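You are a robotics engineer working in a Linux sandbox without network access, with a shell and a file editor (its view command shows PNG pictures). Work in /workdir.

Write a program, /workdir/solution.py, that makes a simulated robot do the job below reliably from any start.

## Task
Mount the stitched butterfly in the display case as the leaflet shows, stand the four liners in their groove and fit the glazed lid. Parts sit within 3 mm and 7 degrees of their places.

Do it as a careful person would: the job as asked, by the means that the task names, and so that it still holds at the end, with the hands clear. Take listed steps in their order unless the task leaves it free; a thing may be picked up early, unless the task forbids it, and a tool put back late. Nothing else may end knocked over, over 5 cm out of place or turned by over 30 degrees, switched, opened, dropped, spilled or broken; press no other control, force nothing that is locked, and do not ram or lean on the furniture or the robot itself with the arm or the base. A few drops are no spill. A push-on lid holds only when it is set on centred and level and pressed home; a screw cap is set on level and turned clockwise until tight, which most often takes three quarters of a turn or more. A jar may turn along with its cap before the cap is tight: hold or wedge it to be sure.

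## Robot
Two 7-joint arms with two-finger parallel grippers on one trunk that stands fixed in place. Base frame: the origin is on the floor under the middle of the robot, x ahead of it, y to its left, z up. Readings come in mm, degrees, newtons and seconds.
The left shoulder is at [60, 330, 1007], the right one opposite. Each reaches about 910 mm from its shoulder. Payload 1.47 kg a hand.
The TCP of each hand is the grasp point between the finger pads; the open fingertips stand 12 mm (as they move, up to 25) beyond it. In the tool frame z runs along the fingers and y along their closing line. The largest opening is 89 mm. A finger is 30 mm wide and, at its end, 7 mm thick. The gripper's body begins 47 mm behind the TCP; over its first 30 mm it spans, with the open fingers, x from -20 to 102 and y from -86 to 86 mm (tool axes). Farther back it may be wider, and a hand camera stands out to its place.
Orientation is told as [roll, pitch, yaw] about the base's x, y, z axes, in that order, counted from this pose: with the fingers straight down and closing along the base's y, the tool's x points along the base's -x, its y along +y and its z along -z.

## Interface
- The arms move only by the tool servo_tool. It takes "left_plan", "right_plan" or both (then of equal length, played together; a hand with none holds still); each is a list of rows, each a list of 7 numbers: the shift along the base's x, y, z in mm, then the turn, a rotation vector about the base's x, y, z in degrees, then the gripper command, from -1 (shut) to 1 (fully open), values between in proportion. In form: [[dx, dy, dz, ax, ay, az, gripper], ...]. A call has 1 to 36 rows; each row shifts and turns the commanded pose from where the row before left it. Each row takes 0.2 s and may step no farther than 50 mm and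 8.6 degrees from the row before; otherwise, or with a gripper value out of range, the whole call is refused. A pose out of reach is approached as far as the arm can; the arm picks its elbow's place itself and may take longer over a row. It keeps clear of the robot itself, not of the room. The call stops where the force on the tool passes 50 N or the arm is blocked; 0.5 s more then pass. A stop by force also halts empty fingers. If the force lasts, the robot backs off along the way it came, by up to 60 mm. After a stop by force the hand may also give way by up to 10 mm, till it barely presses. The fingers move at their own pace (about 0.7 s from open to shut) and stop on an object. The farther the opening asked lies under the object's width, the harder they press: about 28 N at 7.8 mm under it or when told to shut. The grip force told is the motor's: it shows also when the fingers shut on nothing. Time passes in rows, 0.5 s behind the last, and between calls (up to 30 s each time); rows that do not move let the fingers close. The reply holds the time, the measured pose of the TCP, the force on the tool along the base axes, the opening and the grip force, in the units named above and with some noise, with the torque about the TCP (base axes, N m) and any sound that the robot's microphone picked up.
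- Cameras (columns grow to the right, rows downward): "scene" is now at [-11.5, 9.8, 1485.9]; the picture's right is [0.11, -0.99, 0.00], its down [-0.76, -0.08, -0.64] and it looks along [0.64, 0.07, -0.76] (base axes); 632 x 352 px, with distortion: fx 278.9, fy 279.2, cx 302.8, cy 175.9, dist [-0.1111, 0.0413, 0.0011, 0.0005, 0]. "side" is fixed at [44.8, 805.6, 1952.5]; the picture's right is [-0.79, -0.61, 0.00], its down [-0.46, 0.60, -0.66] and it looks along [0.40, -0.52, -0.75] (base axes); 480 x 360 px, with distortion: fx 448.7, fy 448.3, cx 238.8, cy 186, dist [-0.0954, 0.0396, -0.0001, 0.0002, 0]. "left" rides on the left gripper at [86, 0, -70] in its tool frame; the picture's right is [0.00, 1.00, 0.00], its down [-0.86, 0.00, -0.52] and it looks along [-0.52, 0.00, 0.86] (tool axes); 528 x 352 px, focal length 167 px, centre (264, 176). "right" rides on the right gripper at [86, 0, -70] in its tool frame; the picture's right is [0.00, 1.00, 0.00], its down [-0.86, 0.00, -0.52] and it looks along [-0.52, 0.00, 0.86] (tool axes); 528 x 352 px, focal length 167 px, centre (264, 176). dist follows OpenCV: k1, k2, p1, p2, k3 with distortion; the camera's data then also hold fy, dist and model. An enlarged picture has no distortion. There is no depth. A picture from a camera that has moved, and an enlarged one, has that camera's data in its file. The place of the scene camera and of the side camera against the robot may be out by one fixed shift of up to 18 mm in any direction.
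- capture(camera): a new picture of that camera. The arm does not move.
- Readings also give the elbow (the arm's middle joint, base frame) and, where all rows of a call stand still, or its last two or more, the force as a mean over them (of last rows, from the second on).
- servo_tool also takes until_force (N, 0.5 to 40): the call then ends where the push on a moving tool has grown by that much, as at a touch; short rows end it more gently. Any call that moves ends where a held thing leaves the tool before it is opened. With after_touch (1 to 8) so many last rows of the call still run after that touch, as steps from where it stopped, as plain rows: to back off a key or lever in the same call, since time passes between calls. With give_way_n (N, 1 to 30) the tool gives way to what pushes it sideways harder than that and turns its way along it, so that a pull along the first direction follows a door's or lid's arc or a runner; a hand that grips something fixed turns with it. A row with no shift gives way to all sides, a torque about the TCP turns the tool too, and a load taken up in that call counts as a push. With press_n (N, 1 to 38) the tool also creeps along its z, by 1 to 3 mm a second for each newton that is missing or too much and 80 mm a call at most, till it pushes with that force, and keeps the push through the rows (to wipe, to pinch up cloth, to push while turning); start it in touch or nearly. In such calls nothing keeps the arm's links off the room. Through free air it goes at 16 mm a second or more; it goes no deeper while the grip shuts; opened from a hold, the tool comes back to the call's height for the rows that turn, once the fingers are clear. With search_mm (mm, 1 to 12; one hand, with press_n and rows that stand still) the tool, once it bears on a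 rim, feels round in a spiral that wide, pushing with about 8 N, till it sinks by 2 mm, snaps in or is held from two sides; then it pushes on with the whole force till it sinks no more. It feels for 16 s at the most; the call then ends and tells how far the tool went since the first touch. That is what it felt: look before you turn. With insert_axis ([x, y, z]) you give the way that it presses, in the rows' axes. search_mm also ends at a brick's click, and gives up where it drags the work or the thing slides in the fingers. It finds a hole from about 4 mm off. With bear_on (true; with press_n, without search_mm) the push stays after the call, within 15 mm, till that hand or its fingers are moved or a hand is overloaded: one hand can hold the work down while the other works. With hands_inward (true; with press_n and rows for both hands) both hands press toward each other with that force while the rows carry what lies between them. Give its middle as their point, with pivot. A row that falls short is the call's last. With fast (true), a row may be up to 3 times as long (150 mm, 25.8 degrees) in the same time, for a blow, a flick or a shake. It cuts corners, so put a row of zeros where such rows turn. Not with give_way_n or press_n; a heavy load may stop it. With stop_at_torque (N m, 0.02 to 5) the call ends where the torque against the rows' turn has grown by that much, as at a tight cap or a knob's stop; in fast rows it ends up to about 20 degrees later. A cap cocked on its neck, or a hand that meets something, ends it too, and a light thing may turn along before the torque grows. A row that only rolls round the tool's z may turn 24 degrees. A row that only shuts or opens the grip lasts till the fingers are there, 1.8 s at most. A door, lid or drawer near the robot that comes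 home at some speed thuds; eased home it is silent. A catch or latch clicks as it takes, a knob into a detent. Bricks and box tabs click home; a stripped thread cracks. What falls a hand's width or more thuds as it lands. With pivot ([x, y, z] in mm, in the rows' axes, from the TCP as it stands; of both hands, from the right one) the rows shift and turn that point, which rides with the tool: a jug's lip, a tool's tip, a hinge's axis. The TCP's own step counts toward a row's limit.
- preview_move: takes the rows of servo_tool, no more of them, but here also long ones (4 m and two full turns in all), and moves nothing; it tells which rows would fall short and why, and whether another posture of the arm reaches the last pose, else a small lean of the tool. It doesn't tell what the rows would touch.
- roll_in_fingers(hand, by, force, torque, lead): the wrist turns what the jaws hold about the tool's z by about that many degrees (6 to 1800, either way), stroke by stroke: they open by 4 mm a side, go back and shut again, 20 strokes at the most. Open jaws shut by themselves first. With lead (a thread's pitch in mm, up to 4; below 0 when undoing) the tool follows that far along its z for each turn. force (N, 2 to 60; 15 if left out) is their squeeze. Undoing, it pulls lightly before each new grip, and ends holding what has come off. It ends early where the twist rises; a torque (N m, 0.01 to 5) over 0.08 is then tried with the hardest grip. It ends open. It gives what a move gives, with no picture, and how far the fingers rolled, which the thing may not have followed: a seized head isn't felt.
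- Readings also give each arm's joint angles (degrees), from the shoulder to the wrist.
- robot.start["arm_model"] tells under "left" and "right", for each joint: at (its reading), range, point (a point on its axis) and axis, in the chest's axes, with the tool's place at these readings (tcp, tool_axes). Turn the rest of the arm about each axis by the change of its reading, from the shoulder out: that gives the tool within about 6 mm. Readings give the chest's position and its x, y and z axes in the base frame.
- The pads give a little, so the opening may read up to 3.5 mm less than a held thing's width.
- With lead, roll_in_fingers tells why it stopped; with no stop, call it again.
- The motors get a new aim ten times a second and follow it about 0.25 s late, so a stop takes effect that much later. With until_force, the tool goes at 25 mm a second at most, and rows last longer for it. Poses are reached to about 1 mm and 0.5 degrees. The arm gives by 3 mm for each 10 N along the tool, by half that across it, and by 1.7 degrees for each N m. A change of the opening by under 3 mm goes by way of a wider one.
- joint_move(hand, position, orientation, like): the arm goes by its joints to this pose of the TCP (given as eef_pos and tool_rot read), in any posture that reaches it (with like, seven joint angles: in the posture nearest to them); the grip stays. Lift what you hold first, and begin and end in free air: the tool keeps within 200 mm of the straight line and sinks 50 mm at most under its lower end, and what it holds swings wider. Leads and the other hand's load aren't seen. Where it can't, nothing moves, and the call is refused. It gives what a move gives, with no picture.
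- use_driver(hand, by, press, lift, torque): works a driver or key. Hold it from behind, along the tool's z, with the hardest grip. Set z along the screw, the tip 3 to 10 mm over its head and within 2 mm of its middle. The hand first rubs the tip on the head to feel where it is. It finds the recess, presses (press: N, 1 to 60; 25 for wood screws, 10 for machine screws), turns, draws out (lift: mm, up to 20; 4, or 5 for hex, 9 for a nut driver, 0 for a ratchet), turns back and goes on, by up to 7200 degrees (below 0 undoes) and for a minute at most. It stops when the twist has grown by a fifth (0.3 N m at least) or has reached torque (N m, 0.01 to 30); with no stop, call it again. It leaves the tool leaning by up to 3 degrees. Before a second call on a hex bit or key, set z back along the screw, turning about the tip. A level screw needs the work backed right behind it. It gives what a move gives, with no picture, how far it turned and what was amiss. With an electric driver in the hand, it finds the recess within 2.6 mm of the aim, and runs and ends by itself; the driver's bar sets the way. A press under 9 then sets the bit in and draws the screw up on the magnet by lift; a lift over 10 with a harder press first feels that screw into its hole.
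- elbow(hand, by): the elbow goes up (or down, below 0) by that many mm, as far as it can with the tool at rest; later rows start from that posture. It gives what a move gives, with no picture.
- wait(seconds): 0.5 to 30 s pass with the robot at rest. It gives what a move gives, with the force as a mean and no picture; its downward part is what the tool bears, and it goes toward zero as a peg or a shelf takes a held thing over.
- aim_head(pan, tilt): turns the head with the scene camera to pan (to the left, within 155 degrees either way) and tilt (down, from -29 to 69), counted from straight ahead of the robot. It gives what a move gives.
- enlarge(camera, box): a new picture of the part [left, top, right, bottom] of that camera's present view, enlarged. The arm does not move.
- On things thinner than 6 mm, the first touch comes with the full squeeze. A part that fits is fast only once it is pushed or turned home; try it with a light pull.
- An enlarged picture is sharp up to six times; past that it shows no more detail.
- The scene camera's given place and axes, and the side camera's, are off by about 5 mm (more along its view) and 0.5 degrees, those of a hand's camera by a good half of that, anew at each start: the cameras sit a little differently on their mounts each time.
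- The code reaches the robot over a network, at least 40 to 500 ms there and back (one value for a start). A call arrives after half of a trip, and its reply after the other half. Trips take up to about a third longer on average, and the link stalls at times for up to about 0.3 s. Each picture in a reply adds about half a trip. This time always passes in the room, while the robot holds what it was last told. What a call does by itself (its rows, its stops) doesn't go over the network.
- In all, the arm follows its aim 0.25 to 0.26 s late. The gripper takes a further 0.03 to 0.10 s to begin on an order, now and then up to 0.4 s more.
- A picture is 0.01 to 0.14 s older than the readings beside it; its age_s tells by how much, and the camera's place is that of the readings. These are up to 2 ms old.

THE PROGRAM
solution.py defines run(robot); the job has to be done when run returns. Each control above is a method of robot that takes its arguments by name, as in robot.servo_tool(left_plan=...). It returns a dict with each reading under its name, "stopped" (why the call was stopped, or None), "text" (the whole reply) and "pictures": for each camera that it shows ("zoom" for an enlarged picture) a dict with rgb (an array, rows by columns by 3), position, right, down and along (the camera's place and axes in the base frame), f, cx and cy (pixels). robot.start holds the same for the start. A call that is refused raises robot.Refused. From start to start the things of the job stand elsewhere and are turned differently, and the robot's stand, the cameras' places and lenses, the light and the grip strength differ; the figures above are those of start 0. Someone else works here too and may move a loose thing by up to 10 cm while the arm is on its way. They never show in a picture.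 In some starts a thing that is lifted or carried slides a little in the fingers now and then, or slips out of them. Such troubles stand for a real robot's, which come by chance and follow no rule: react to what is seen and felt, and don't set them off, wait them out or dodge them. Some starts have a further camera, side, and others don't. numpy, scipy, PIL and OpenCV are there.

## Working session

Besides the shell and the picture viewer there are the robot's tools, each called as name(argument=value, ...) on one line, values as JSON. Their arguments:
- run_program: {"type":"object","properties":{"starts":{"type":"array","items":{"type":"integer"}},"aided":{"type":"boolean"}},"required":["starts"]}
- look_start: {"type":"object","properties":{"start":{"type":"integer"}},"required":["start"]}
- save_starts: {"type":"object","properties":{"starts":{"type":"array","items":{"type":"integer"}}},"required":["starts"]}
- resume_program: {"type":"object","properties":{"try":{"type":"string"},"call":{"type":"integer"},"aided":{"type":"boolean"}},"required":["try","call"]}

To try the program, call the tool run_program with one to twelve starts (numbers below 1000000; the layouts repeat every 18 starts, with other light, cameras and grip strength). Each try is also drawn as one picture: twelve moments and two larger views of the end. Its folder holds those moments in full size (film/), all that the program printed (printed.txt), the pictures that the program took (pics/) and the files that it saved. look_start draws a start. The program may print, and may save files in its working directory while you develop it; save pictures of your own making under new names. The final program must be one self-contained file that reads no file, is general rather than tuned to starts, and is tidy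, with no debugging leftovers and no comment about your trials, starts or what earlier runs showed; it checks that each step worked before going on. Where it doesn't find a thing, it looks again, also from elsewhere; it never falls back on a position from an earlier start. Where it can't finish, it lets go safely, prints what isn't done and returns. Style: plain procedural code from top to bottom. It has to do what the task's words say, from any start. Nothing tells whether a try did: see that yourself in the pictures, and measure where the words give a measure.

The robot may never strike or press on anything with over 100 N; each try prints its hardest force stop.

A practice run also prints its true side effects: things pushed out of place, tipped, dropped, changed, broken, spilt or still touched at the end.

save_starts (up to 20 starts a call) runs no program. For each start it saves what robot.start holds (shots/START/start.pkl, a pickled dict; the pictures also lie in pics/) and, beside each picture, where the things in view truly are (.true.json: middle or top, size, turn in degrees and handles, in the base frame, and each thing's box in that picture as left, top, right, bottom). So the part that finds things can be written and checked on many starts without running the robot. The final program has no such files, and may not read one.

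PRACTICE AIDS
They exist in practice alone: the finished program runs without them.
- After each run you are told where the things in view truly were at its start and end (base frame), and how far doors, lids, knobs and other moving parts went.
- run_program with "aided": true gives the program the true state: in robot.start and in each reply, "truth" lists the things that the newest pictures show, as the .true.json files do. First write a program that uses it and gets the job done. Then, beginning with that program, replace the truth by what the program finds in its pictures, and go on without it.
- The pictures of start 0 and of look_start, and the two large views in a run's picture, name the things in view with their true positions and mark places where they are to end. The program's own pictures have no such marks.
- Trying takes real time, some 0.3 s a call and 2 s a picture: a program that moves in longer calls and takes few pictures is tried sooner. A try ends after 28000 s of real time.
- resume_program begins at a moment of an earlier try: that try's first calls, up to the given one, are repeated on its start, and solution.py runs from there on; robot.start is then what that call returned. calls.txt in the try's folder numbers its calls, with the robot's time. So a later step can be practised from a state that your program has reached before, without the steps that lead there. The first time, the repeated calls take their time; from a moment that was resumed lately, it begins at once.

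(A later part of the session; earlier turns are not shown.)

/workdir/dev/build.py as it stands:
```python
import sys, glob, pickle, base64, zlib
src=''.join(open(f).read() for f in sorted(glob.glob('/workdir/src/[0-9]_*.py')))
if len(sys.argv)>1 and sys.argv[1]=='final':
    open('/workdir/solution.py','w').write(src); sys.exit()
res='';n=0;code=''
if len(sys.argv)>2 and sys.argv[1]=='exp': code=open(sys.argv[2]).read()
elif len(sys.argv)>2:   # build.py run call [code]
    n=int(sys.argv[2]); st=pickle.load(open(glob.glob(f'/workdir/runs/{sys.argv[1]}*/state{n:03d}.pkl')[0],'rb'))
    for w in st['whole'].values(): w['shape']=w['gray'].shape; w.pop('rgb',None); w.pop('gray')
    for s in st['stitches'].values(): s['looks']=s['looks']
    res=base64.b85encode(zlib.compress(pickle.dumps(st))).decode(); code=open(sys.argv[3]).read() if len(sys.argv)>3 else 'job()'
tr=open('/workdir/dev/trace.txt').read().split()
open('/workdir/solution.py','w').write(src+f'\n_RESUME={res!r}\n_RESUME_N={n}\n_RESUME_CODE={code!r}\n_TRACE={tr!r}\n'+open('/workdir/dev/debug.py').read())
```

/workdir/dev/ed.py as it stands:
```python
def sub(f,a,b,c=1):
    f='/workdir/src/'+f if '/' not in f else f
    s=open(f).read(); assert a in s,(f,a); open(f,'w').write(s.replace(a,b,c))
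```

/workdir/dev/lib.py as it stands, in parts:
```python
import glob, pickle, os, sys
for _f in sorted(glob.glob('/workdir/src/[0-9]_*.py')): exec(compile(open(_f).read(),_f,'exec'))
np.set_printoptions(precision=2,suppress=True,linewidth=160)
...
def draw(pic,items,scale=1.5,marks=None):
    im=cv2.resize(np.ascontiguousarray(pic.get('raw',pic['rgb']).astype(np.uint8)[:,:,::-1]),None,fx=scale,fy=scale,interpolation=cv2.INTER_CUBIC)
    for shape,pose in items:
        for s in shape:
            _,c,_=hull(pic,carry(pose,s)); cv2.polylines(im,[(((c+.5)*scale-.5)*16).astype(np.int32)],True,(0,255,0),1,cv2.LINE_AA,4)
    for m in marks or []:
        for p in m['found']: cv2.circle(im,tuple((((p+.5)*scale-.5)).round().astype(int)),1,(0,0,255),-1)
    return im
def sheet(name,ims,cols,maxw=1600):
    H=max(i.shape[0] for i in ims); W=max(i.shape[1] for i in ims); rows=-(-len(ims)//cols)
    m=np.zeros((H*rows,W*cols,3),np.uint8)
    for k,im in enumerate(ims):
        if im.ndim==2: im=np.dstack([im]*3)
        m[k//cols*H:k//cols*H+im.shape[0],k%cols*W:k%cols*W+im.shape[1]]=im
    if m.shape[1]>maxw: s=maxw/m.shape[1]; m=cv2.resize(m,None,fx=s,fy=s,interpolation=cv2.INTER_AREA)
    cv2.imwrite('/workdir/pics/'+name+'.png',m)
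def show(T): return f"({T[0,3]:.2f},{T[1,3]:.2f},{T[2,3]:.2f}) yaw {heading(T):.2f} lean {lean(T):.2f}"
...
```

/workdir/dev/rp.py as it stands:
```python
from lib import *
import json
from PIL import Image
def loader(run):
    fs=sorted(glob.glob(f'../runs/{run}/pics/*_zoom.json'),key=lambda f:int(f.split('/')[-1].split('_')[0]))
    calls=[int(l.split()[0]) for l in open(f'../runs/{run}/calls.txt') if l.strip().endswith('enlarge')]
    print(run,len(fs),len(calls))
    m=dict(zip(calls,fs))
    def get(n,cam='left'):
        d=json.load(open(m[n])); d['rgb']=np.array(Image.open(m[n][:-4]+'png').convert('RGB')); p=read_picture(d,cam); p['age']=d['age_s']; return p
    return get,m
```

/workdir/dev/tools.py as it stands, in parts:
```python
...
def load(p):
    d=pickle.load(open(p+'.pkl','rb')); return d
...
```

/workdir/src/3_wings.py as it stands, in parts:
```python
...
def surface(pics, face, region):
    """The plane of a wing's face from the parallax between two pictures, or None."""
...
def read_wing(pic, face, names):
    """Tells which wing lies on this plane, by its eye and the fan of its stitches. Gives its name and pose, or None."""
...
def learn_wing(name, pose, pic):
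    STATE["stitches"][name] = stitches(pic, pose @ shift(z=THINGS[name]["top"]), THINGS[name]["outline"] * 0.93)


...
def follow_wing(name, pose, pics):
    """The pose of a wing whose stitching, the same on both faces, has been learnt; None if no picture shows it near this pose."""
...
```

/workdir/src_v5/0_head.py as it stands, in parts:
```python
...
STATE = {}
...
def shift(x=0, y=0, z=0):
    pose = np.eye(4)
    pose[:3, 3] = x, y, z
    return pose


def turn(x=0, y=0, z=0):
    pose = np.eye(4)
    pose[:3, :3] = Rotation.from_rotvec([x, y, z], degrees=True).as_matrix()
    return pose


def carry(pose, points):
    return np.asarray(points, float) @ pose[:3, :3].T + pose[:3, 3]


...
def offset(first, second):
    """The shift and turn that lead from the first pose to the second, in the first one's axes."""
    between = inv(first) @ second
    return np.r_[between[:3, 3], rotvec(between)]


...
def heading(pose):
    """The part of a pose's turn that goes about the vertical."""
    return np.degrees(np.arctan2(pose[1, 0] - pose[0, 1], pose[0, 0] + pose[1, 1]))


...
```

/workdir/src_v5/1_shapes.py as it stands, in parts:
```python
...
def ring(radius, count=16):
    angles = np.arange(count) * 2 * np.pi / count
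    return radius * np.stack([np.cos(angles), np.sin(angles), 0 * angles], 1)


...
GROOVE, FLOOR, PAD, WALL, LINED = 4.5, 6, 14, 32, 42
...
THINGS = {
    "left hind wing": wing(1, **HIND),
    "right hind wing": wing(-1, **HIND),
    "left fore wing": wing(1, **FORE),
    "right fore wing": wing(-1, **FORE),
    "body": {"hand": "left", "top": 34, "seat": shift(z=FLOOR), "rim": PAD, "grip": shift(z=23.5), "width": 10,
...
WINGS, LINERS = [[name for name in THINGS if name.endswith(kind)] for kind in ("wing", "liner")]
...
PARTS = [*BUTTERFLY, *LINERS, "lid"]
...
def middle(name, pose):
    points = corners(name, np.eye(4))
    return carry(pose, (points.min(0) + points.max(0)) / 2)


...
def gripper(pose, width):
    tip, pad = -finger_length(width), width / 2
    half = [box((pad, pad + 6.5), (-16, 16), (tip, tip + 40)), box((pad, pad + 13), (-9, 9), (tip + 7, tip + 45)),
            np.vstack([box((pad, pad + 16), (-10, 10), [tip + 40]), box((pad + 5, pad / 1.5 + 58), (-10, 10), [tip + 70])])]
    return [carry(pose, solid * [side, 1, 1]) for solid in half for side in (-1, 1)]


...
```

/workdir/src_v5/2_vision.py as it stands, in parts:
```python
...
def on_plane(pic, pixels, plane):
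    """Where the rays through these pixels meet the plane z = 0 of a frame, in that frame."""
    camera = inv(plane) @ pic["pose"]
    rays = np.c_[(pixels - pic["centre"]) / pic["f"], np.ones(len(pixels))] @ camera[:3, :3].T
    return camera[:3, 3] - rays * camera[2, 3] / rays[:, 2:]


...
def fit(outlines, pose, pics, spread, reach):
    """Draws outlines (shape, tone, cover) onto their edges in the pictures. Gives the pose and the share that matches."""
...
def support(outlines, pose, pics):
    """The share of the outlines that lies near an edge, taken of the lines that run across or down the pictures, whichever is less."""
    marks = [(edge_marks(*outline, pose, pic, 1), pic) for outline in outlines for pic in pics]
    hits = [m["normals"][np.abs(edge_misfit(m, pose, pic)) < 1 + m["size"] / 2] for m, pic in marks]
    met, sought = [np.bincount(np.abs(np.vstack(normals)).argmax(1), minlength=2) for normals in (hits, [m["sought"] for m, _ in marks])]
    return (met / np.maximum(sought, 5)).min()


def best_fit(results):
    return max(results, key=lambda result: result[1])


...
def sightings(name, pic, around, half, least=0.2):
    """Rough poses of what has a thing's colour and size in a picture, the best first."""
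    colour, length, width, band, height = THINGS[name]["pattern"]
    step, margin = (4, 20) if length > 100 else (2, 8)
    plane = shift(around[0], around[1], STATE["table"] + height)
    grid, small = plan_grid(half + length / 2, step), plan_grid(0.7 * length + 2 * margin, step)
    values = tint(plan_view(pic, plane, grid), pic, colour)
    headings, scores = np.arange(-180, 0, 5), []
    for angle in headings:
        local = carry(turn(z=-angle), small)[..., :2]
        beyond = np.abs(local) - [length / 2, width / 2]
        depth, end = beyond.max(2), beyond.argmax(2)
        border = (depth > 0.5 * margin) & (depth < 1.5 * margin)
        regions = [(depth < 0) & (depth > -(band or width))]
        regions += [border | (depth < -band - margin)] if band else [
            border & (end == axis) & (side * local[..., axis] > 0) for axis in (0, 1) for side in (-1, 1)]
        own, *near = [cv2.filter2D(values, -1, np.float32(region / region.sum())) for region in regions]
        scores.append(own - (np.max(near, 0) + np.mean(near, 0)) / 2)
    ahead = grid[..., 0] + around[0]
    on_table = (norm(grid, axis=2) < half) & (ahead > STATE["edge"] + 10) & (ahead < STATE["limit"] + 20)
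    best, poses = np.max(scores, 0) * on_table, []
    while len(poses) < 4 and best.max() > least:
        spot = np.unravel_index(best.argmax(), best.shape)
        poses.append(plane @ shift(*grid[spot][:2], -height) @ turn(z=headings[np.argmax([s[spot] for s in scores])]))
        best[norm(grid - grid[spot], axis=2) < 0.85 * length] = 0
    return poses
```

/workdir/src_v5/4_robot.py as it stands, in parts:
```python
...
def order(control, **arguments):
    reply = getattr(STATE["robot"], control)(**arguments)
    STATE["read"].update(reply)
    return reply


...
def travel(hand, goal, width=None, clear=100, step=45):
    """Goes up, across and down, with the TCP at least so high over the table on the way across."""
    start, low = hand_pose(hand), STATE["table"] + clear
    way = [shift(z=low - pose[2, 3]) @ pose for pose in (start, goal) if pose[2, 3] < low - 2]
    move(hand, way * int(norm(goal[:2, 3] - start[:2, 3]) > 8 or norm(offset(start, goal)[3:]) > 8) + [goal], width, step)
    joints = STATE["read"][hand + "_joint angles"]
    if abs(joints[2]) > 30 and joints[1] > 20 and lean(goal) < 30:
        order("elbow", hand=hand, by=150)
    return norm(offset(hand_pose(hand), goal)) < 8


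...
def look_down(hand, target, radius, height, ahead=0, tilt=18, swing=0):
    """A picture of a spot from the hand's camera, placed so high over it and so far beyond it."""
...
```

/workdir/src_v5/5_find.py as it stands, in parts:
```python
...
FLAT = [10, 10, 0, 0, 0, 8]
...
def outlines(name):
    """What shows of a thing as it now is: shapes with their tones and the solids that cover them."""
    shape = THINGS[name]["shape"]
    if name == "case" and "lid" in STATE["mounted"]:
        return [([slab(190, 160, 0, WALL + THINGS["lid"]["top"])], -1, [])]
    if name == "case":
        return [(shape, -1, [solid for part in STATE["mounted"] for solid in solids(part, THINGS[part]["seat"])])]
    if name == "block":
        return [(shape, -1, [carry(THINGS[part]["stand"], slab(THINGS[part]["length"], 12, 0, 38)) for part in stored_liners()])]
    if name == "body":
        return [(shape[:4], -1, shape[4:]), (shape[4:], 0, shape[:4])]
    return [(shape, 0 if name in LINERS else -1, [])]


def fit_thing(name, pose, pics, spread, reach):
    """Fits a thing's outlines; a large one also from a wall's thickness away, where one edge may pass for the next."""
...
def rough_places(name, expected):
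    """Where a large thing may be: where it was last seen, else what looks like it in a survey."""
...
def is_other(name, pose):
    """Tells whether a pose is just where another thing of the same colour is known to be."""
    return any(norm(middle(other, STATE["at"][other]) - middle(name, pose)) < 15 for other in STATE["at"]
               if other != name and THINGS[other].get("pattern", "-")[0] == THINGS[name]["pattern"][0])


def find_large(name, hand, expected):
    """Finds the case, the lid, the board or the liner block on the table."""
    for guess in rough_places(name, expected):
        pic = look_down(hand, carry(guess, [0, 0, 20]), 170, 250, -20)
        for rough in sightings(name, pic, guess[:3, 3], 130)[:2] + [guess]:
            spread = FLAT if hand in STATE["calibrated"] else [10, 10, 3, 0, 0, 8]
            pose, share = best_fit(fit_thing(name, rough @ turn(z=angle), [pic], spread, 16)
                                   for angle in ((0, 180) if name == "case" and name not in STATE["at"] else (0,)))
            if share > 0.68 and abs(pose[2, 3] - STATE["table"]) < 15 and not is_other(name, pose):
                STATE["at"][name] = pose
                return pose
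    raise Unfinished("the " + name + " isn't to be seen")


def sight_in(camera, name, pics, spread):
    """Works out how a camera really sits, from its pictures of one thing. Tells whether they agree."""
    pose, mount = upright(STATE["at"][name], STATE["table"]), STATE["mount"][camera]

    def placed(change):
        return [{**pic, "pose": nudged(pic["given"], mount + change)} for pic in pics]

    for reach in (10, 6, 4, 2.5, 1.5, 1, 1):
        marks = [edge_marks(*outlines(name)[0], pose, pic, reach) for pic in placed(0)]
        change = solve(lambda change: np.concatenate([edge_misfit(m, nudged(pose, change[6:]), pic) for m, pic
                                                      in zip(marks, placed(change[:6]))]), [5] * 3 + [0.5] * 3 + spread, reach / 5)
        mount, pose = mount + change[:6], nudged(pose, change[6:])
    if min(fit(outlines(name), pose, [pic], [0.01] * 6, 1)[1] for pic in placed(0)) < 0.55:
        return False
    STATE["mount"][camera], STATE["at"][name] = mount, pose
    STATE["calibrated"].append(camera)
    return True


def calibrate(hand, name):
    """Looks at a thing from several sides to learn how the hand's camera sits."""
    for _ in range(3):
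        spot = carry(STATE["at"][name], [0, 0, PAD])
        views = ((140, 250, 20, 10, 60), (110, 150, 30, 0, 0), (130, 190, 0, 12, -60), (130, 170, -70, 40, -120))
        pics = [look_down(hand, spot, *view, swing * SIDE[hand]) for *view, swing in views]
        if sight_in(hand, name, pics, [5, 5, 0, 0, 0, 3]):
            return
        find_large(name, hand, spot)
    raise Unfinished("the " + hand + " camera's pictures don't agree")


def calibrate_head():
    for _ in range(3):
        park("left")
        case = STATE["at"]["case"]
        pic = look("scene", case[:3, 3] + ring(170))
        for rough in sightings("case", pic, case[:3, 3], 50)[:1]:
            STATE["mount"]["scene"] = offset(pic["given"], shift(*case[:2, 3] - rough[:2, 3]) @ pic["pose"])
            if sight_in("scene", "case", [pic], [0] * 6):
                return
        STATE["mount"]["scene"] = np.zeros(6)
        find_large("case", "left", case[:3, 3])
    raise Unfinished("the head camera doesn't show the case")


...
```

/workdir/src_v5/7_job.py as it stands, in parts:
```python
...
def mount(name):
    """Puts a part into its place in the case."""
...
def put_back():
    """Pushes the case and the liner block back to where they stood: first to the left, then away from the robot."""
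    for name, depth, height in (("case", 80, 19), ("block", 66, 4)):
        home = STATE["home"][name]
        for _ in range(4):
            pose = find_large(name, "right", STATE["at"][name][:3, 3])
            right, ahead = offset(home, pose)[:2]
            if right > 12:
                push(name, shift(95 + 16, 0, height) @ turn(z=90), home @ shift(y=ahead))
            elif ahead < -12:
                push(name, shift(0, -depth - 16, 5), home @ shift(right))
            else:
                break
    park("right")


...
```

View /workdir/pics/f556.png

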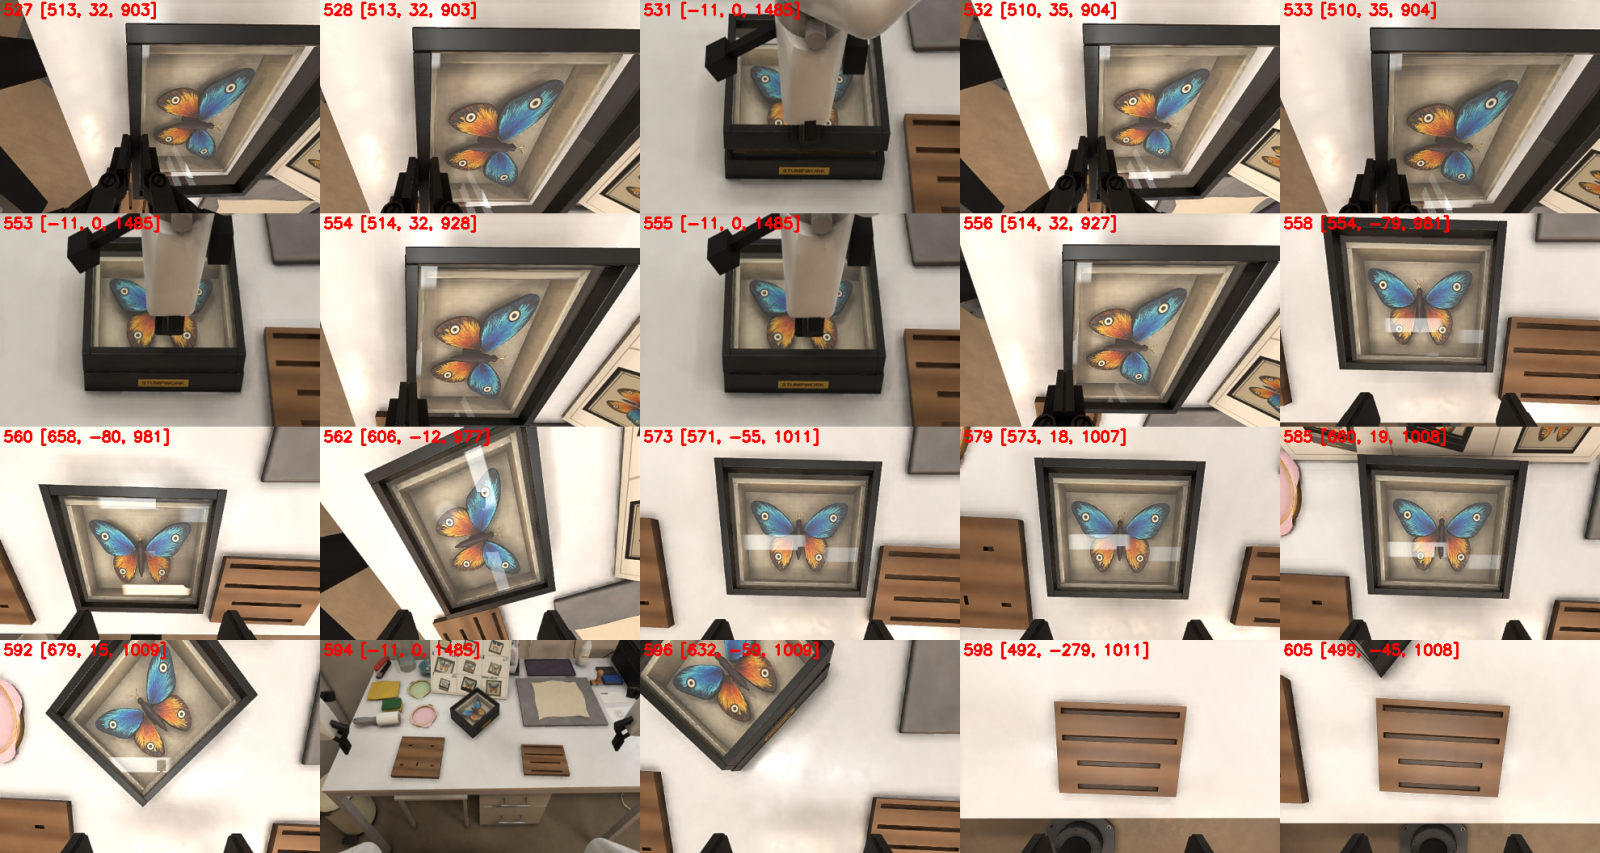

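View /workdir/pics/f549.png

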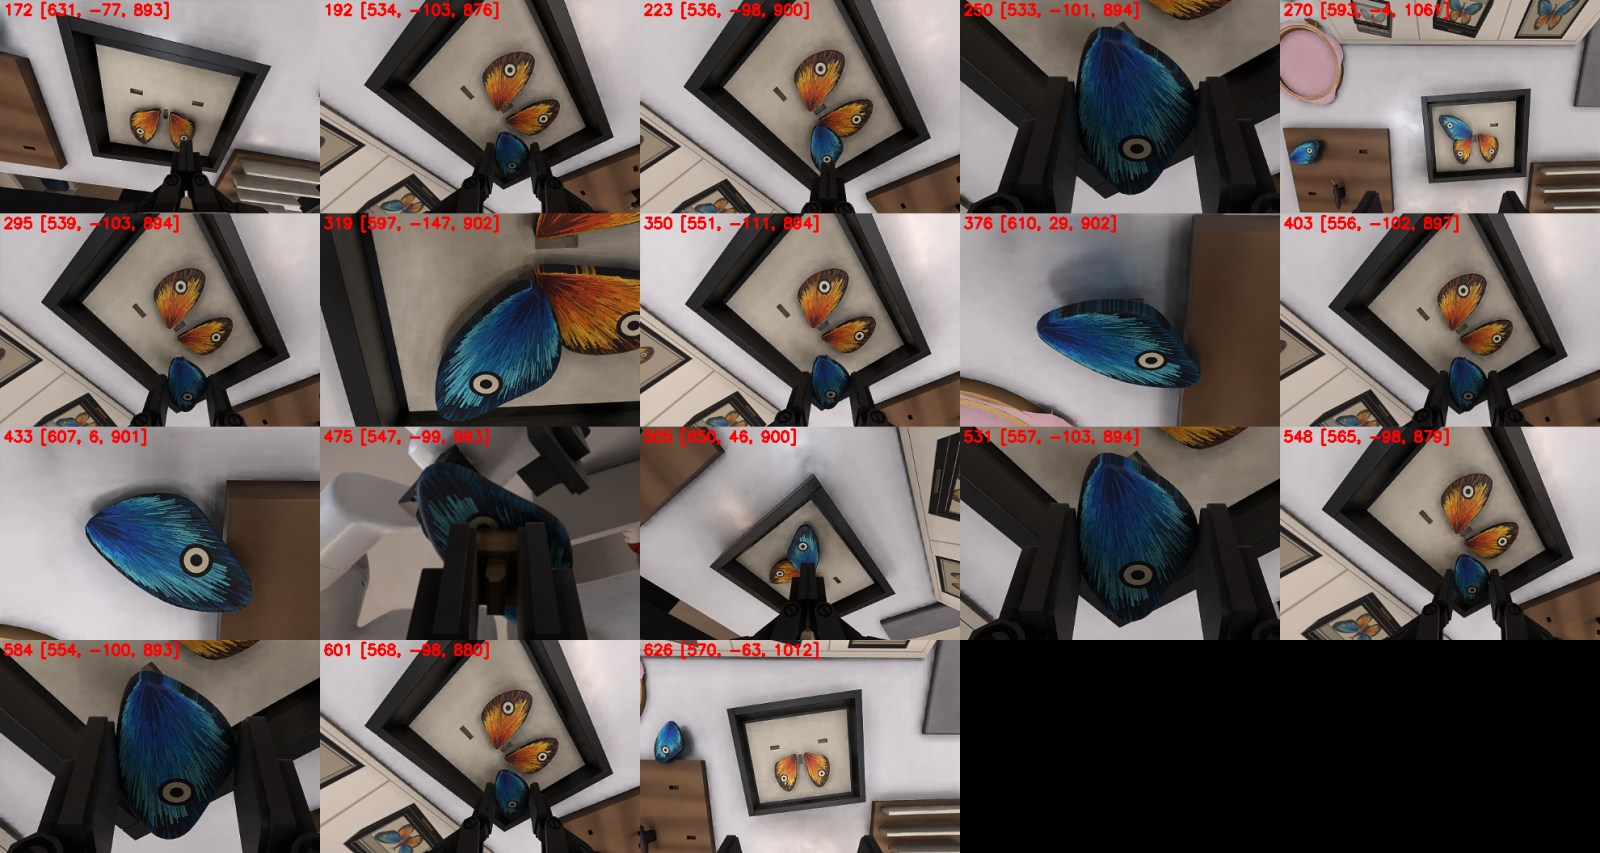

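```bash
cd /workdir/dev; cat > rp5.py <<'E'
from rp import *
s=int(sys.argv[1])
st=pickle.load(open(sorted(glob.glob(f'../runs/041_start545/state1*.pkl'))[0],'rb')); STATE.update(st)
STATE['mount']={k:np.zeros(6) for k in('left','right','scene')}; STATE['mounted']=[]; STATE['table']=740.; STATE['edge']=300
get,m=loader(f'042_start{s}')
info=lambda n:(n,json.load(open(m[n]))['f'],json.load(open(m[n]))['position'])
if s==549:
    print([info(n) for n in m if 55<n<112])
    sc=[n for n in m if 40<n<100 and info(n)[2][2]>1400][0]
    cal=[n for n in m if n<sc][-4:]
    p=get(cal[0]); STATE['limit']=735
    STATE['at']['case']=best_fit(fit_thing('case',g,[p],[10,10,3,0,0,8],16) for g in sightings('case',p,(560,-60),100)[:2])[0]
    print(cal,sight_in('left','case',[get(n) for n in cal],[5,5,0,0,0,3]),STATE['mount']['left'],show(STATE['at']['case']))
    c=[n for n in m if sc<n<sc+45]
    for a,b in zip(c,c[1:]):
        if 420<info(a)[1]<520 and 600<info(b)[1]<700:
            pics=[get(a),get(b)]; spot=on_plane(pics[0],np.array([[264,176.]]),shift(z=765))[0]
            face=surface(pics,shift(*spot[:2],765),ring(22))
            r=face is not None and read_wing(pics[0],face,WINGS)
            print(a,b,r and (r[0],show(r[1]),middle(*r)))
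            if r: learn_wing(*r,pics[0]); STATE['at'][r[0]]=r[1]
    pickle.dump({k:v for k,v in STATE.items()},open('s549.pkl','wb'))
    STATE['mounted']=WINGS[:2]; name='left fore wing'; case=STATE['at']['case']
    for n in m:
        if 180<n<260 and n+1 in m and info(n)[1]>350:
            case,sh=fit_thing('case',case,[get(n+1)],FLAT,6)
            o=follow_wing(name,shift(z=15)@case@THINGS[name]['seat'],[get(n)])
            print(n,show(case),round(sh,2),None if o is None else offset(case@THINGS[name]['seat'],o))
else:
    print([info(n) for n in m if n<30])
    cal=[n for n in m if 13<n<=20]
    p=get(cal[0],'right'); STATE['limit']=788
    STATE['at']['lid']=best_fit(fit_thing('lid',g,[p],[10,10,3,0,0,8],16) for g in sightings('lid',p,(559,-323),120)[:2])[0]
    print(cal,sight_in('right','lid',[get(n,'right') for n in cal],[5,5,0,0,0,3]),STATE['mount']['right'])
    STATE['mounted']=list(PARTS); STATE['edge']=400
    for n,g in ((573,(570,-55)),(579,(572,19)),(585,(678,19)),(592,(678,19))):
        p=get(n,'right'); p['blockers']=gripper(p['given']@inv(STATE['wrist']['right']),89)
        for r in sightings('case',p,g,130)[:2]+[shift(*g,740)@turn(z=-91)]:
            po,sh=fit_thing('case',r,[p],FLAT,16); print(n,show(r),'->',show(po),round(sh,2),round(support(outlines('case'),po,[p]),2))
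E
(timeout 200 python3 rp5.py 549 > o0.txt 2>&1 &  timeout 200 python3 rp5.py 556 > o1.txt 2>&1; wait); cat o0.txt o1.txt; sed -n '174,226p;620,640p' ../runs/042_start549/calls.txt | awk '{printf "%s %s %s; ",$1,$2,substr($4,1,3)}'
```

```text
042_start549 180 180
[(59, 283.0, [575.3, -50.9, 1005.0]), (61, 278.5, [593.4, -68.0, 903.2]), (64, 267.5, [564.2, -70.9, 944.6]), (66, 253.7, [597.1, -10.0, 925.3]), (69, 1194.2, [-11.2, 0.2, 1485.5]), (71, 260.4, [473.8, 185.8, 1010.3]), (73, 263.9, [533.5, 181.3, 1060.0]), (75, 503.0, [446.9, 133.0, 923.9]), (77, 689.7, [522.5, 95.9, 923.2]), (79, 263.5, [533.0, 180.3, 1059.8]), (81, 498.8, [438.5, 271.4, 921.2]), (83, 692.4, [521.5, 257.9, 923.4]), (85, 262.8, [533.8, 178.7, 1059.3]), (87, 494.6, [525.9, 258.6, 928.8]), (89, 700.7, [613.3, 243.6, 930.2]), (91, 264.3, [532.4, 180.5, 1060.5]), (93, 504.5, [605.7, 142.8, 928.7]), (95, 692.4, [683.5, 115.2, 929.3]), (97, 266.7, [533.6, 179.6, 1062.5]), (99, 501.6, [442.9, 208.7, 922.0]), (101, 692.4, [481.1, 132.4, 922.8]), (103, 498.8, [349.3, 114.5, 920.6]), (105, 692.4, [432.4, 126.3, 923.2]), (107, 507.4, [496.5, -23.1, 922.4]), (110, 700.7, [580.7, -11.9, 921.8])]
[59, 61, 64, 66] True [ 0.26 -4.26 -9.11 -1.24  0.86 -4.4 ] (562.57,-67.95,740.00) yaw -82.91 lean 0.00
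75 77 ('left hind wing', '(450.50,142.24,747.23) yaw -87.00 lean 2.36', array([449.32, 141.67, 756.76]))
81 83 ('right hind wing', '(453.94,274.79,747.17) yaw -87.00 lean 2.00', array([452.76, 274.75, 756.71]))
93 95 ('right hind wing', '(611.61,134.63,749.13) yaw -144.00 lean 1.99', array([611.15, 135.68, 758.67]))
99 101 False
103 105 False
187 (562.95,-66.46,740.00) yaw -83.26 lean 0.00 0.47 [-3.18 -3.15 34.89  1.35 -0.69 -0.96]
191 (562.28,-66.95,740.00) yaw -83.37 lean 0.00 0.46 [-1.54  0.82 15.68  0.03 -0.04  0.03]
203 (565.47,-66.71,740.00) yaw -82.95 lean 0.00 0.5 [-0.29 -1.93 34.74  0.87  0.3   0.27]
207 (565.13,-66.96,740.00) yaw -82.99 lean 0.00 0.48 [-0.54  0.84 15.34  0.2   0.05 -0.21]
222 (566.91,-69.00,740.00) yaw -81.50 lean 0.00 0.5 [-0.23 -0.12  1.89  2.08 -0.04 -1.03]
250 (566.57,-69.16,740.00) yaw -81.54 lean 0.00 0.49 [-2.06 -2.81 33.94  1.17  0.28  0.4 ]
254 (566.09,-69.32,740.00) yaw -81.58 lean 0.00 0.48 [-0.69  1.62 15.86  0.18 -0.28 -0.03]
042_start556 187 187
[(5, 404.5, [-11.2, 0.1, 1485.6]), (7, 258.1, [552.2, -323.0, 1006.9]), (12, 256.6, [545.3, -321.0, 1017.0]), (14, 281.2, [575.9, -339.8, 1011.7]), (16, 279.4, [595.6, -321.5, 910.9]), (18, 267.5, [563.9, -319.8, 950.3]), (20, 257.0, [601.7, -383.9, 933.3]), (22, 255.9, [547.7, -319.6, 1016.1]), (24, 283.0, [577.8, -283.8, 1010.7]), (27, 277.6, [601.6, -267.0, 911.4]), (29, 267.5, [567.1, -267.6, 950.6])]
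[14, 16, 18, 20] False [0. 0. 0. 0. 0. 0.]
573 (602.00,-15.00,740.00) yaw -180.00 lean 0.00 -> (617.36,-11.32,740.00) yaw 178.72 lean 0.00 0.32 0.17
573 (570.00,-55.00,740.00) yaw -91.00 lean 0.00 -> (572.85,-52.69,740.00) yaw -91.29 lean 0.00 0.43 0.43
579 (604.00,51.00,740.00) yaw -180.00 lean 0.00 -> (617.03,39.17,740.00) yaw 178.78 lean 0.00 0.62 0.48
579 (572.00,19.00,740.00) yaw -91.00 lean 0.00 -> (573.13,18.26,740.00) yaw -91.37 lean 0.00 0.44 0.43
585 (690.00,47.00,740.00) yaw -180.00 lean 0.00 -> (697.98,26.73,740.00) yaw 178.23 lean 0.00 0.58 0.65
585 (678.00,19.00,740.00) yaw -91.00 lean 0.00 -> (691.41,21.16,740.00) yaw -91.60 lean 0.00 0.56 0.52
592 (742.00,59.00,740.00) yaw -135.00 lean 0.00 -> (755.19,44.61,740.00) yaw -135.50 lean 0.00 0.8 0.5
592 (670.00,-109.00,740.00) yaw -45.00 lean 0.00 -> (647.69,-82.92,740.00) yaw -44.89 lean 0.00 0.31 0.13
592 (678.00,19.00,740.00) yaw -91.00 lean 0.00 -> (673.55,13.75,740.00) yaw -83.47 lean 0.00 0.1 0.15
174 247.5 enl; 175 250.3 ser; 176 250.3 enl; 177 251.8 ser; 178 253.3 ser; 179 254.3 ser; 180 255.7 ser; 181 257.2 ser; 182 259.3 wai; 183 260.0 ser; 184 263.8 ser; 185 264.9 elb; 186 265.6 ser; 187 265.7 enl; 188 266.0 enl; 189 267.4 ser; 190 268.1 ser; 191 268.2 enl; 192 268.5 enl; 193 269.9 ser; 194 271.1 ser; 195 272.2 ser; 196 273.4 ser; 197 274.5 ser; 198 277.1 ser; 199 293.9 ser; 200 294.6 ser; 201 295.8 ser; 202 296.5 ser; 203 296.6 enl; 204 296.9 enl; 205 298.1 ser; 206 298.8 ser; 207 298.9 enl; 208 299.2 enl; 209 300.6 ser; 210 301.8 ser; 211 303.0 ser; 212 304.1 ser; 213 307.1 ser; 214 324.8 ser; 215 325.6 ser; 216 327.8 ser; 217 329.3 ser; 218 330.4 ser; 219 333.4 ser; 220 334.6 ser; 221 334.6 enl; 222 334.9 enl; 223 335.2 enl; 224 340.0 ser; 225 340.1 enl; 226 344.3 ser; 620 1021.6 enl; 621 1025.2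 ser; 622 1025.2 enl; 623 1028.9 ser; 624 1028.9 enl; 625 1032.7 ser; 626 1032.7 enl; 627 1036.5 ser; 628 1036.5 enl; 629 1040.1 ser; 630 1040.1 enl; 631 1043.7 ser; 632 1043.8 enl; 633 1047.3 ser; 634 1047.3 enl; 635 1048.3 ser; 636 1050.5 joi; 637 1051.3 ser; 
```

```bash
cd /workdir/dev; sed -i 's/cal=\[n for n in m if 13<n<=20\]/cal=[n for n in m if 23<n][:4]/' rp5.py; cat > rp6.py <<'E'
from rp import *
STATE.update(pickle.load(open('s549.pkl','rb'))); STATE['mounted']=[]
get,m=loader('042_start549')
cal=[59,61,64,66]
STATE['mount']['left']=np.zeros(6); ims=[]
for n in cal:
    p=get(n); po,sh=best_fit(fit_thing('case',g,[p],[10,10,3,0,0,8],16) for g in sightings('case',p,(560,-60),100)[:2]+[shift(562,-66,740)@turn(z=-88)]); print(n,show(po),sh); ims.append(draw(p,[(THINGS['case']['shape'],po)],1))
for sub in list(combinations(cal,3))+[cal]:
    STATE['mount']['left']=np.zeros(6); STATE['at']['case']=shift(562.5,-67,740)@turn(z=-87.5)
    print(sub,sight_in('left','case',[get(n) for n in sub],[5,5,0,0,0,3]),STATE['mount']['left'],show(STATE['at']['case']),[round(float(fit(outlines('case'),STATE['at']['case'],[get(n)],[0.01]*6,1)[1]),2) for n in cal])
sheet('c549',ims,2)
E
(timeout 200 python3 rp6.py > o0.txt 2>&1 &  timeout 200 python3 rp5.py 556 > o1.txt 2>&1; wait); cat o0.txt; tail -n +3 o1.txt
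```

```text
042_start549 180 180
59 (563.39,-69.67,732.50) yaw -87.17 lean 0.00 0.970873786407767
61 (557.22,-70.25,733.39) yaw -87.48 lean 0.00 1.0
64 (560.09,-66.94,732.63) yaw -87.50 lean 0.00 0.9925925925925926
66 (562.40,-69.57,731.47) yaw -87.48 lean 0.00 0.9625850340136054
(59, 61, 64) True [-1.52 -4.67 -9.06 -1.33  1.19 -4.09] (562.77,-67.93,740.00) yaw -83.14 lean 0.00 [0.97, 0.61, 0.87, 0.47]
(59, 61, 66) True [ 2.2  -4.95 -9.01 -1.44  0.29 -4.02] (562.38,-68.28,740.00) yaw -83.44 lean 0.00 [0.92, 0.56, 0.76, 0.7]
(59, 64, 66) False [0. 0. 0. 0. 0. 0.] (562.50,-67.00,740.00) yaw -87.50 lean 0.00 [0.23, 0.21, 0.26, 0.14]
(61, 64, 66) True [-0.05 -1.43 -8.44 -0.05 -0.03 -0.39] (562.65,-69.75,740.00) yaw -87.11 lean 0.00 [0.04, 1.0, 0.99, 0.97]
[59, 61, 64, 66] True [ 0.26 -4.26 -9.11 -1.24  0.86 -4.4 ] (562.57,-67.95,740.00) yaw -82.91 lean 0.00 [0.95, 0.57, 0.84, 0.59]
[24, 27, 29, 31] True [ 2.85  0.49  7.78 -0.29 -0.09 -0.47]
573 (598.00,-19.00,740.00) yaw -180.00 lean 0.00 -> (607.23,-11.94,740.00) yaw 179.02 lean 0.00 0.33 0.13
573 (570.00,-55.00,740.00) yaw -91.00 lean 0.00 -> (566.58,-51.37,740.00) yaw -90.86 lean 0.00 0.62 0.41
579 (600.00,51.00,740.00) yaw -180.00 lean 0.00 -> (607.49,60.99,740.00) yaw 178.94 lean 0.00 0.41 0.39
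579 (572.00,19.00,740.00) yaw -91.00 lean 0.00 -> (566.91,19.65,740.00) yaw -90.96 lean 0.00 0.64 0.44
585 (686.00,47.00,740.00) yaw -180.00 lean 0.00 -> (696.97,39.06,740.00) yaw 178.70 lean 0.00 0.39 0.19
585 (678.00,19.00,740.00) yaw -91.00 lean 0.00 -> (681.41,15.99,740.00) yaw -91.30 lean 0.00 0.99 1.0
592 (738.00,51.00,740.00) yaw -135.00 lean 0.00 -> (753.38,54.18,740.00) yaw -135.17 lean 0.00 0.63 0.09
592 (666.00,-109.00,740.00) yaw -45.00 lean 0.00 -> (667.01,-91.59,740.00) yaw -45.34 lean 0.00 0.25 0.25
592 (678.00,19.00,740.00) yaw -91.00 lean 0.00 -> (661.44,18.37,740.00) yaw -89.00 lean 0.00 0.16 0.13
```

View /workdir/pics/c549.png

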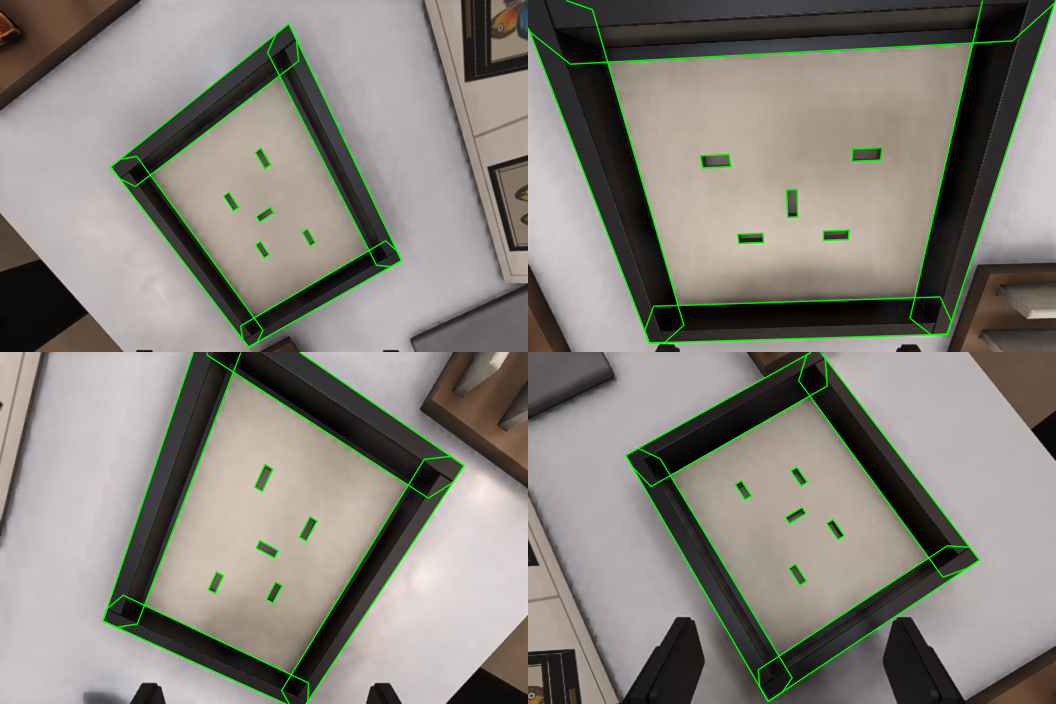

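```bash
cd /workdir/dev; sed -n '54,67p' ../runs/042_start549/calls.txt | tr '\n' ';'; echo; python3 - <<'E'
from rp import *
import re
rot=[];sh={}
for r in sorted(glob.glob('../runs/03[6-9]_start*')+glob.glob('../runs/041_start*')):
    f=sorted(glob.glob(r+'/state1*.pkl'))
    if not f: continue
    st=pickle.load(open(f[0],'rb')); rot.append([np.abs(st['mount'][c][3:]).max() for c in ('left','right','scene')])
    L=open(r+'/log.txt').read().split('\n')[:400]
    for i,l in enumerate(L):
        b=L[i:i+4]
        if len(b)==4 and all(' fit ' in x and x.split(']')[0]==b[0].split(']')[0] for x in b) and len({re.search(r'fit \w+ \[(\d+)',x)[1] for x in b})==4:
            sh.setdefault(b[0].split()[2],[]).append(min(float(x.split()[-1]) for x in b))
print(np.sort(rot,0)[-6:].T); print({k:sorted(v)[:16] for k,v in sh.items()},len(rot))
st=pickle.load(open(sorted(glob.glob(f'../runs/041_start545/state1*.pkl'))[0],'rb')); STATE.update(st)
get,m=loader('042_start549'); print([get(n)['age'] for n in (59,61,64,66)])
STATE['mount']['left']=np.array([-0.05,-1.43,-8.44,-0.05,-0.03,-0.39]); STATE['mounted']=[]
print(show(fit_thing('case',shift(562.6,-69.7,740)@turn(z=-87),[get(59)],[10,10,3,0,0,8],10)[0]))
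get,m=loader('042_start556'); STATE['mount']['right']=np.array([ 2.85,0.49,7.78,-0.29,-0.09,-0.47]); STATE['mounted']=list(PARTS); ims=[]
for n,g in ((573,(570,-55)),(579,(572,19)),(585,(678,19))):
    p=get(n,'right'); po,s=fit_thing('case',shift(*g,740)@turn(z=-91),[p],FLAT,16); ims.append(draw(p,[(outlines('case')[0][0],po)],1))
    po2,s2=fit_thing('case',shift(*g,740)@turn(z=-91),[p],[10,10,3,0,0,8],16); po3,s3=fit_thing('lid',shift(*g,740+WALL)@turn(z=-91),[p],[10,10,3,0,0,8],16); print(n,show(po),s,show(po2),s2,show(po3),s3)
sheet('c556',ims,3)
E
for d in ../runs/039*; do awk '/> put_back/{f=1} f&&/fit case/{printf "%s ",$NF} f&&/< find_large/{printf "| "} /find_large block/{if(f)exit}' $d/log.txt; echo; done
```

```text
54 93.4 s enlarge;55 94.7 s servo_tool;56 96.4 s joint_move;57 100.0 s servo_tool;58 101.3 s elbow;59 101.3 s enlarge;60 104.1 s servo_tool;61 104.2 s enlarge;62 107.2 s servo_tool;63 108.2 s elbow;64 108.3 s enlarge;65 111.5 s servo_tool;66 111.6 s enlarge;67 113.2 s servo_tool;
[[0.65 0.71 0.72 0.73 0.74 0.93]
 [0.45 0.48 0.53 0.59 0.69 0.82]
 [0.84 0.91 0.98 1.12 1.12 1.29]]
{'lid': [0.0, 0.02, 0.79, 0.86, 0.87, 0.88, 0.88, 0.89, 0.89, 0.89, 0.9, 0.9, 0.9, 0.9, 0.91, 0.91], 'case': [0.02, 0.69, 0.75, 0.8, 0.82, 0.83, 0.85, 0.86, 0.87, 0.87, 0.88, 0.88, 0.91, 0.91, 0.91, 0.91]} 38
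042_start549 180 180
[0.104, 0.123, 0.124, 0.1]
(564.81,-65.69,739.88) yaw -86.81 lean 0.00
042_start556 187 187
573 (566.58,-51.37,740.00) yaw -90.86 lean 0.00 0.6176470588235294 (566.55,-51.37,740.07) yaw -90.86 lean 0.00 0.6176470588235294 (587.93,-51.63,772.04) yaw -90.86 lean 0.00 0.45652173913043476
579 (566.91,19.65,740.00) yaw -90.96 lean 0.00 0.6372549019607843 (567.03,19.64,739.67) yaw -90.93 lean 0.00 0.6372549019607843 (588.29,19.34,771.68) yaw -90.93 lean 0.00 0.4608695652173913
585 (681.40,15.98,740.00) yaw -91.30 lean 0.00 0.9901960784313726 (681.42,15.99,739.86) yaw -91.30 lean 0.00 0.9901960784313726 (681.43,16.03,771.92) yaw -91.30 lean 0.00 0.7913043478260869
| | | 
| | | 
| | | 
| | 
| | 
| | | 
| | | 
| | 
| | | 
| | 
| | 
| | 
```

View /workdir/pics/c556.png

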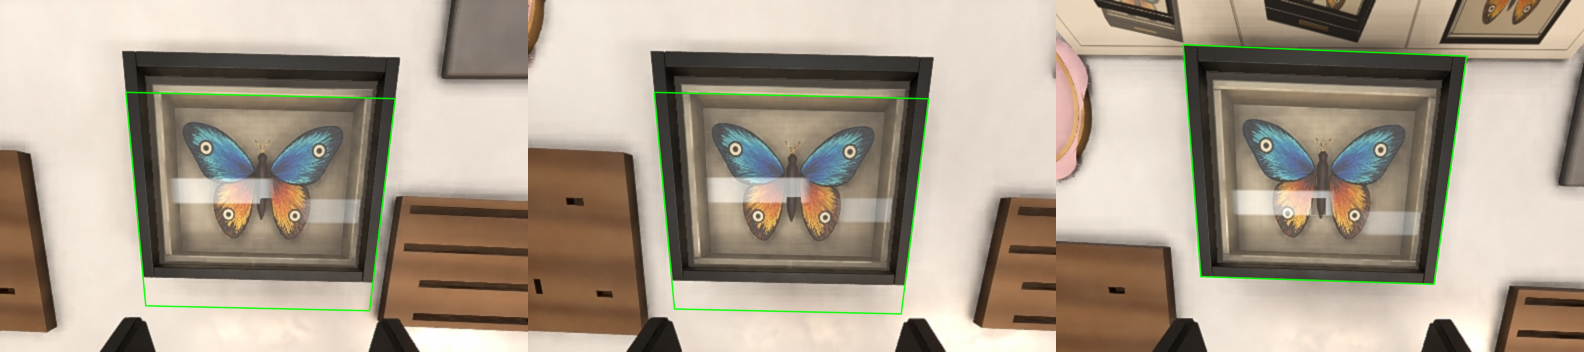

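```bash
cd /workdir/dev; grep -ln "def find_large\|def sight_in\|def travel\|def sightings\|def put_back" ../src/*; python3 - <<'E'
from ed import sub
import glob
def s(old,new):
    f=[f for f in glob.glob('/workdir/src/[0-9]_*.py') if old in open(f).read()]; assert len(f)==1,(old,f); sub(f[0].split('/')[-1],old,new)
s('''    step, margin = (4, 20) if length > 100 else (2, 8)
''','''    if name == "case" and "lid" in STATE["mounted"]:
        height += WALL
    step, margin = (4, 20) if length > 100 else (2, 8)
''')
s('''    for guess in rough_places(name, expected):
        pic = look_down(hand, carry(guess, [0, 0, 20]), 170, 250, -20)
        for rough in sightings(name, pic, guess[:3, 3], 130)[:2] + [guess]:
''','''    for guess in rough_places(name, expected):
        pic, results = look_down(hand, carry(guess, [0, 0, 20]), 170, 250, -20), []
        for rough in sightings(name, pic, guess[:3, 3], 130)[:2] + [guess]:
''')
s('''and not is_other(name, pose):
                STATE["at"][name] = pose
                return pose
''','''and not is_other(name, pose):
                results.append((pose, share))
        if results:
            STATE["at"][name] = best_fit(results)[0]
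            return STATE["at"][name]
''')
s('''def sight_in(camera, name, pics, spread):
    """Works out how a camera really sits, from its pictures of one thing. Tells whether they agree."""''','''def sight_in(camera, name, pics, spread, least):
    """Works out how a camera really sits, from its pictures of one thing. Tells whether this share of each agrees on a likely seat."""''')
s('''for pic in placed(0)) < 0.55:''','''for pic in placed(0)) < least or np.abs(mount[3:]).max() > 2.2:''')
s('''    for _ in range(3):
        spot = carry(STATE["at"][name], [0, 0, PAD])''','''    for least in (0.85, 0.78, 0.7, 0.55):
        spot = carry(STATE["at"][name], [0, 0, PAD])''')
s('''[5, 5, 0, 0, 0, 3]):''','''[5, 5, 0, 0, 0, 3], least):''')
s('''[pic], [0] * 6):''','''[pic], [0] * 6, 0.55):''')
s('''        order("elbow", hand=hand, by=150)
''','''        order("elbow", hand=hand, by=150)
        order("wait", seconds=0.5)
''')
s('''            right, ahead = offset(home, pose)[:2]
            if right > 12:''','''            right, ahead, *_, turned = offset(home, pose)
            if abs(turned) > 45:
                print("The", name, "stands askew and isn't pushed back")
                break
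            if right > 12:''')
E
cat > rp7.py <<'E'
from rp import *
k=int(sys.argv[1])
for r in sorted(glob.glob('../runs/039_start*'))[k::2]+(['042_start556'] if k else []):
    r=r.split('/')[-1]; get,m=loader(r)
    if r[:3]=='042': STATE['mount']['right']=np.array([2.85,0.49,7.78,-0.29,-0.09,-0.47]); STATE.update(limit=788,edge=400); ns=[573,579,585,592]
    else:
        f=max(glob.glob(f'../runs/{r}/state*.pkl'),key=lambda f:int(f.split('state')[1][:-4])); STATE.update(pickle.load(open(f,'rb'))); ns=[n for n in m if n>int(f.split('state')[1][:-4])][:3]
    for n in ns:
        p=get(n,'right'); p['blockers']=gripper(p['given']@inv(STATE['wrist']['right']),89)
        out=[]
        for g in sightings('case',p,p['pose'][:3,3]+[15,0,0],130)[:2]:
            po,sh=fit_thing('case',g,[p],FLAT,16); out.append(f"{heading(g):.0f}->({po[0,3]:.0f},{po[1,3]:.0f}|{heading(po):.0f}) {sh:.2f}")
        print(r[-3:],n,*out,end='; ')
    print()
E
(timeout 200 python3 rp7.py 0 > o0.txt 2>&1 &  timeout 200 python3 rp7.py 1 > o1.txt 2>&1; wait); cat o0.txt o1.txt | grep -v "^0[34][0-9]_start"
```

```text
../src/2_vision.py
../src/4_robot.py
../src/5_find.py
../src/7_job.py
523 455 -90->(566,-84|-89) 1.00; 523 461 -90->(565,-54|-89) 1.00; 523 468 -90->(737,-50|-89) 0.95; 
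525 456 -90->(587,-52|-90) 0.98; 525 462 -90->(585,-27|-90) 0.95; 525 468 -90->(733,-29|-90) 1.00; 
527 480 -90->(540,-108|-89) 0.91; 527 486 -90->(622,-106|-89) 1.00; 527 488 -180->(458,-224|-179) 0.11; 
529 510 -90->(600,-15|-91) 0.98; 529 516 -95->(601,4|-93) 1.00; 529 522 -95->(630,1|-94) 0.96; 
531 556 -90->(580,-81|-87) 0.99; 531 562 -85->(579,-67|-87) 1.00; 531 568 -90->(628,-64|-87) 0.93; 
533 519 -90->(617,-58|-90) 0.86; 533 525 -90->(784,-57|-89) 0.79; 533 527 -90->(542,-172|-89) 0.16; 
524 498 -90->(555,-95|-89) 0.91; 524 504 -90->(555,-80|-90) 1.00; 524 510 -90->(676,-83|-91) 0.87; 
526 454 -90->(586,-66|-87) 0.97; 526 460 -90->(674,-63|-88) 0.90; 526 462 -180->(457,-186|-180) 0.19 -90->(609,-267|-94) 0.17; 
528 562 -90->(590,24|-87) 0.99; 528 568 -90->(588,63|-89) 1.00; 528 574 -90->(640,62|-90) 0.97; 
530 464 -90->(603,-14|-88) 1.00; 530 470 -90->(680,-10|-87) 0.94; 530 472 -100->(438,-111|-89) 0.18; 
532 471 -90->(566,60|-90) 1.00; 532 477 -90->(671,58|-91) 1.00; 532 479 -180->(457,-72|-180) 0.20; 
534 506 -90->(593,-46|-88) 1.00; 534 512 -90->(635,-46|-90) 1.00; 534 514 -180->(411,-177|179) 0.20; 
556 573 -90->(592,-52|-91) 1.00; 556 579 -90->(592,19|-91) 1.00; 556 585 -90->(681,16|-91) 0.99; 556 592 -45->(747,27|-45) 1.00; 
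```

```bash
cd /workdir/dev; python3 - <<'E'
from ed import sub
sub('5_find.py','Tells whether this share of each agrees on a likely seat.','Tells whether they agree on something plausible.')
E
cp ../solution.py ../solution_final_v6.py.bak; python3 build.py final; python3 -c "import ast;ast.parse(open('/workdir/solution.py').read())"; diff ../solution_final_v6.py.bak ../solution.py | grep '^>'; grep -n "sight_in" ../solution.py
```

```text
>     if name == "case" and "lid" in STATE["mounted"]:
>         height += WALL
>         order("wait", seconds=0.5)
>         pic, results = look_down(hand, carry(guess, [0, 0, 20]), 170, 250, -20), []
>                 results.append((pose, share))
>         if results:
>             STATE["at"][name] = best_fit(results)[0]
>             return STATE["at"][name]
> def sight_in(camera, name, pics, spread, least):
>     """Works out how a camera really sits, from its pictures of one thing. Tells whether they agree on something plausible."""
>     if min(fit(outlines(name), pose, [pic], [0.01] * 6, 1)[1] for pic in placed(0)) < least or np.abs(mount[3:]).max() > 2.2:
>     for least in (0.85, 0.78, 0.7, 0.55):
>         if sight_in(hand, name, pics, [5, 5, 0, 0, 0, 3], least):
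>             if sight_in("scene", "case", [pic], [0] * 6, 0.55):
>             right, ahead, *_, turned = offset(home, pose)
>             if abs(turned) > 45:
>                 print("The", name, "stands askew and isn't pushed back")
>                 break
814:def sight_in(camera, name, pics, spread, least):
839:        if sight_in(hand, name, pics, [5, 5, 0, 0, 0, 3], least):
852:            if sight_in("scene", "case", [pic], [0] * 6, 0.55):
```

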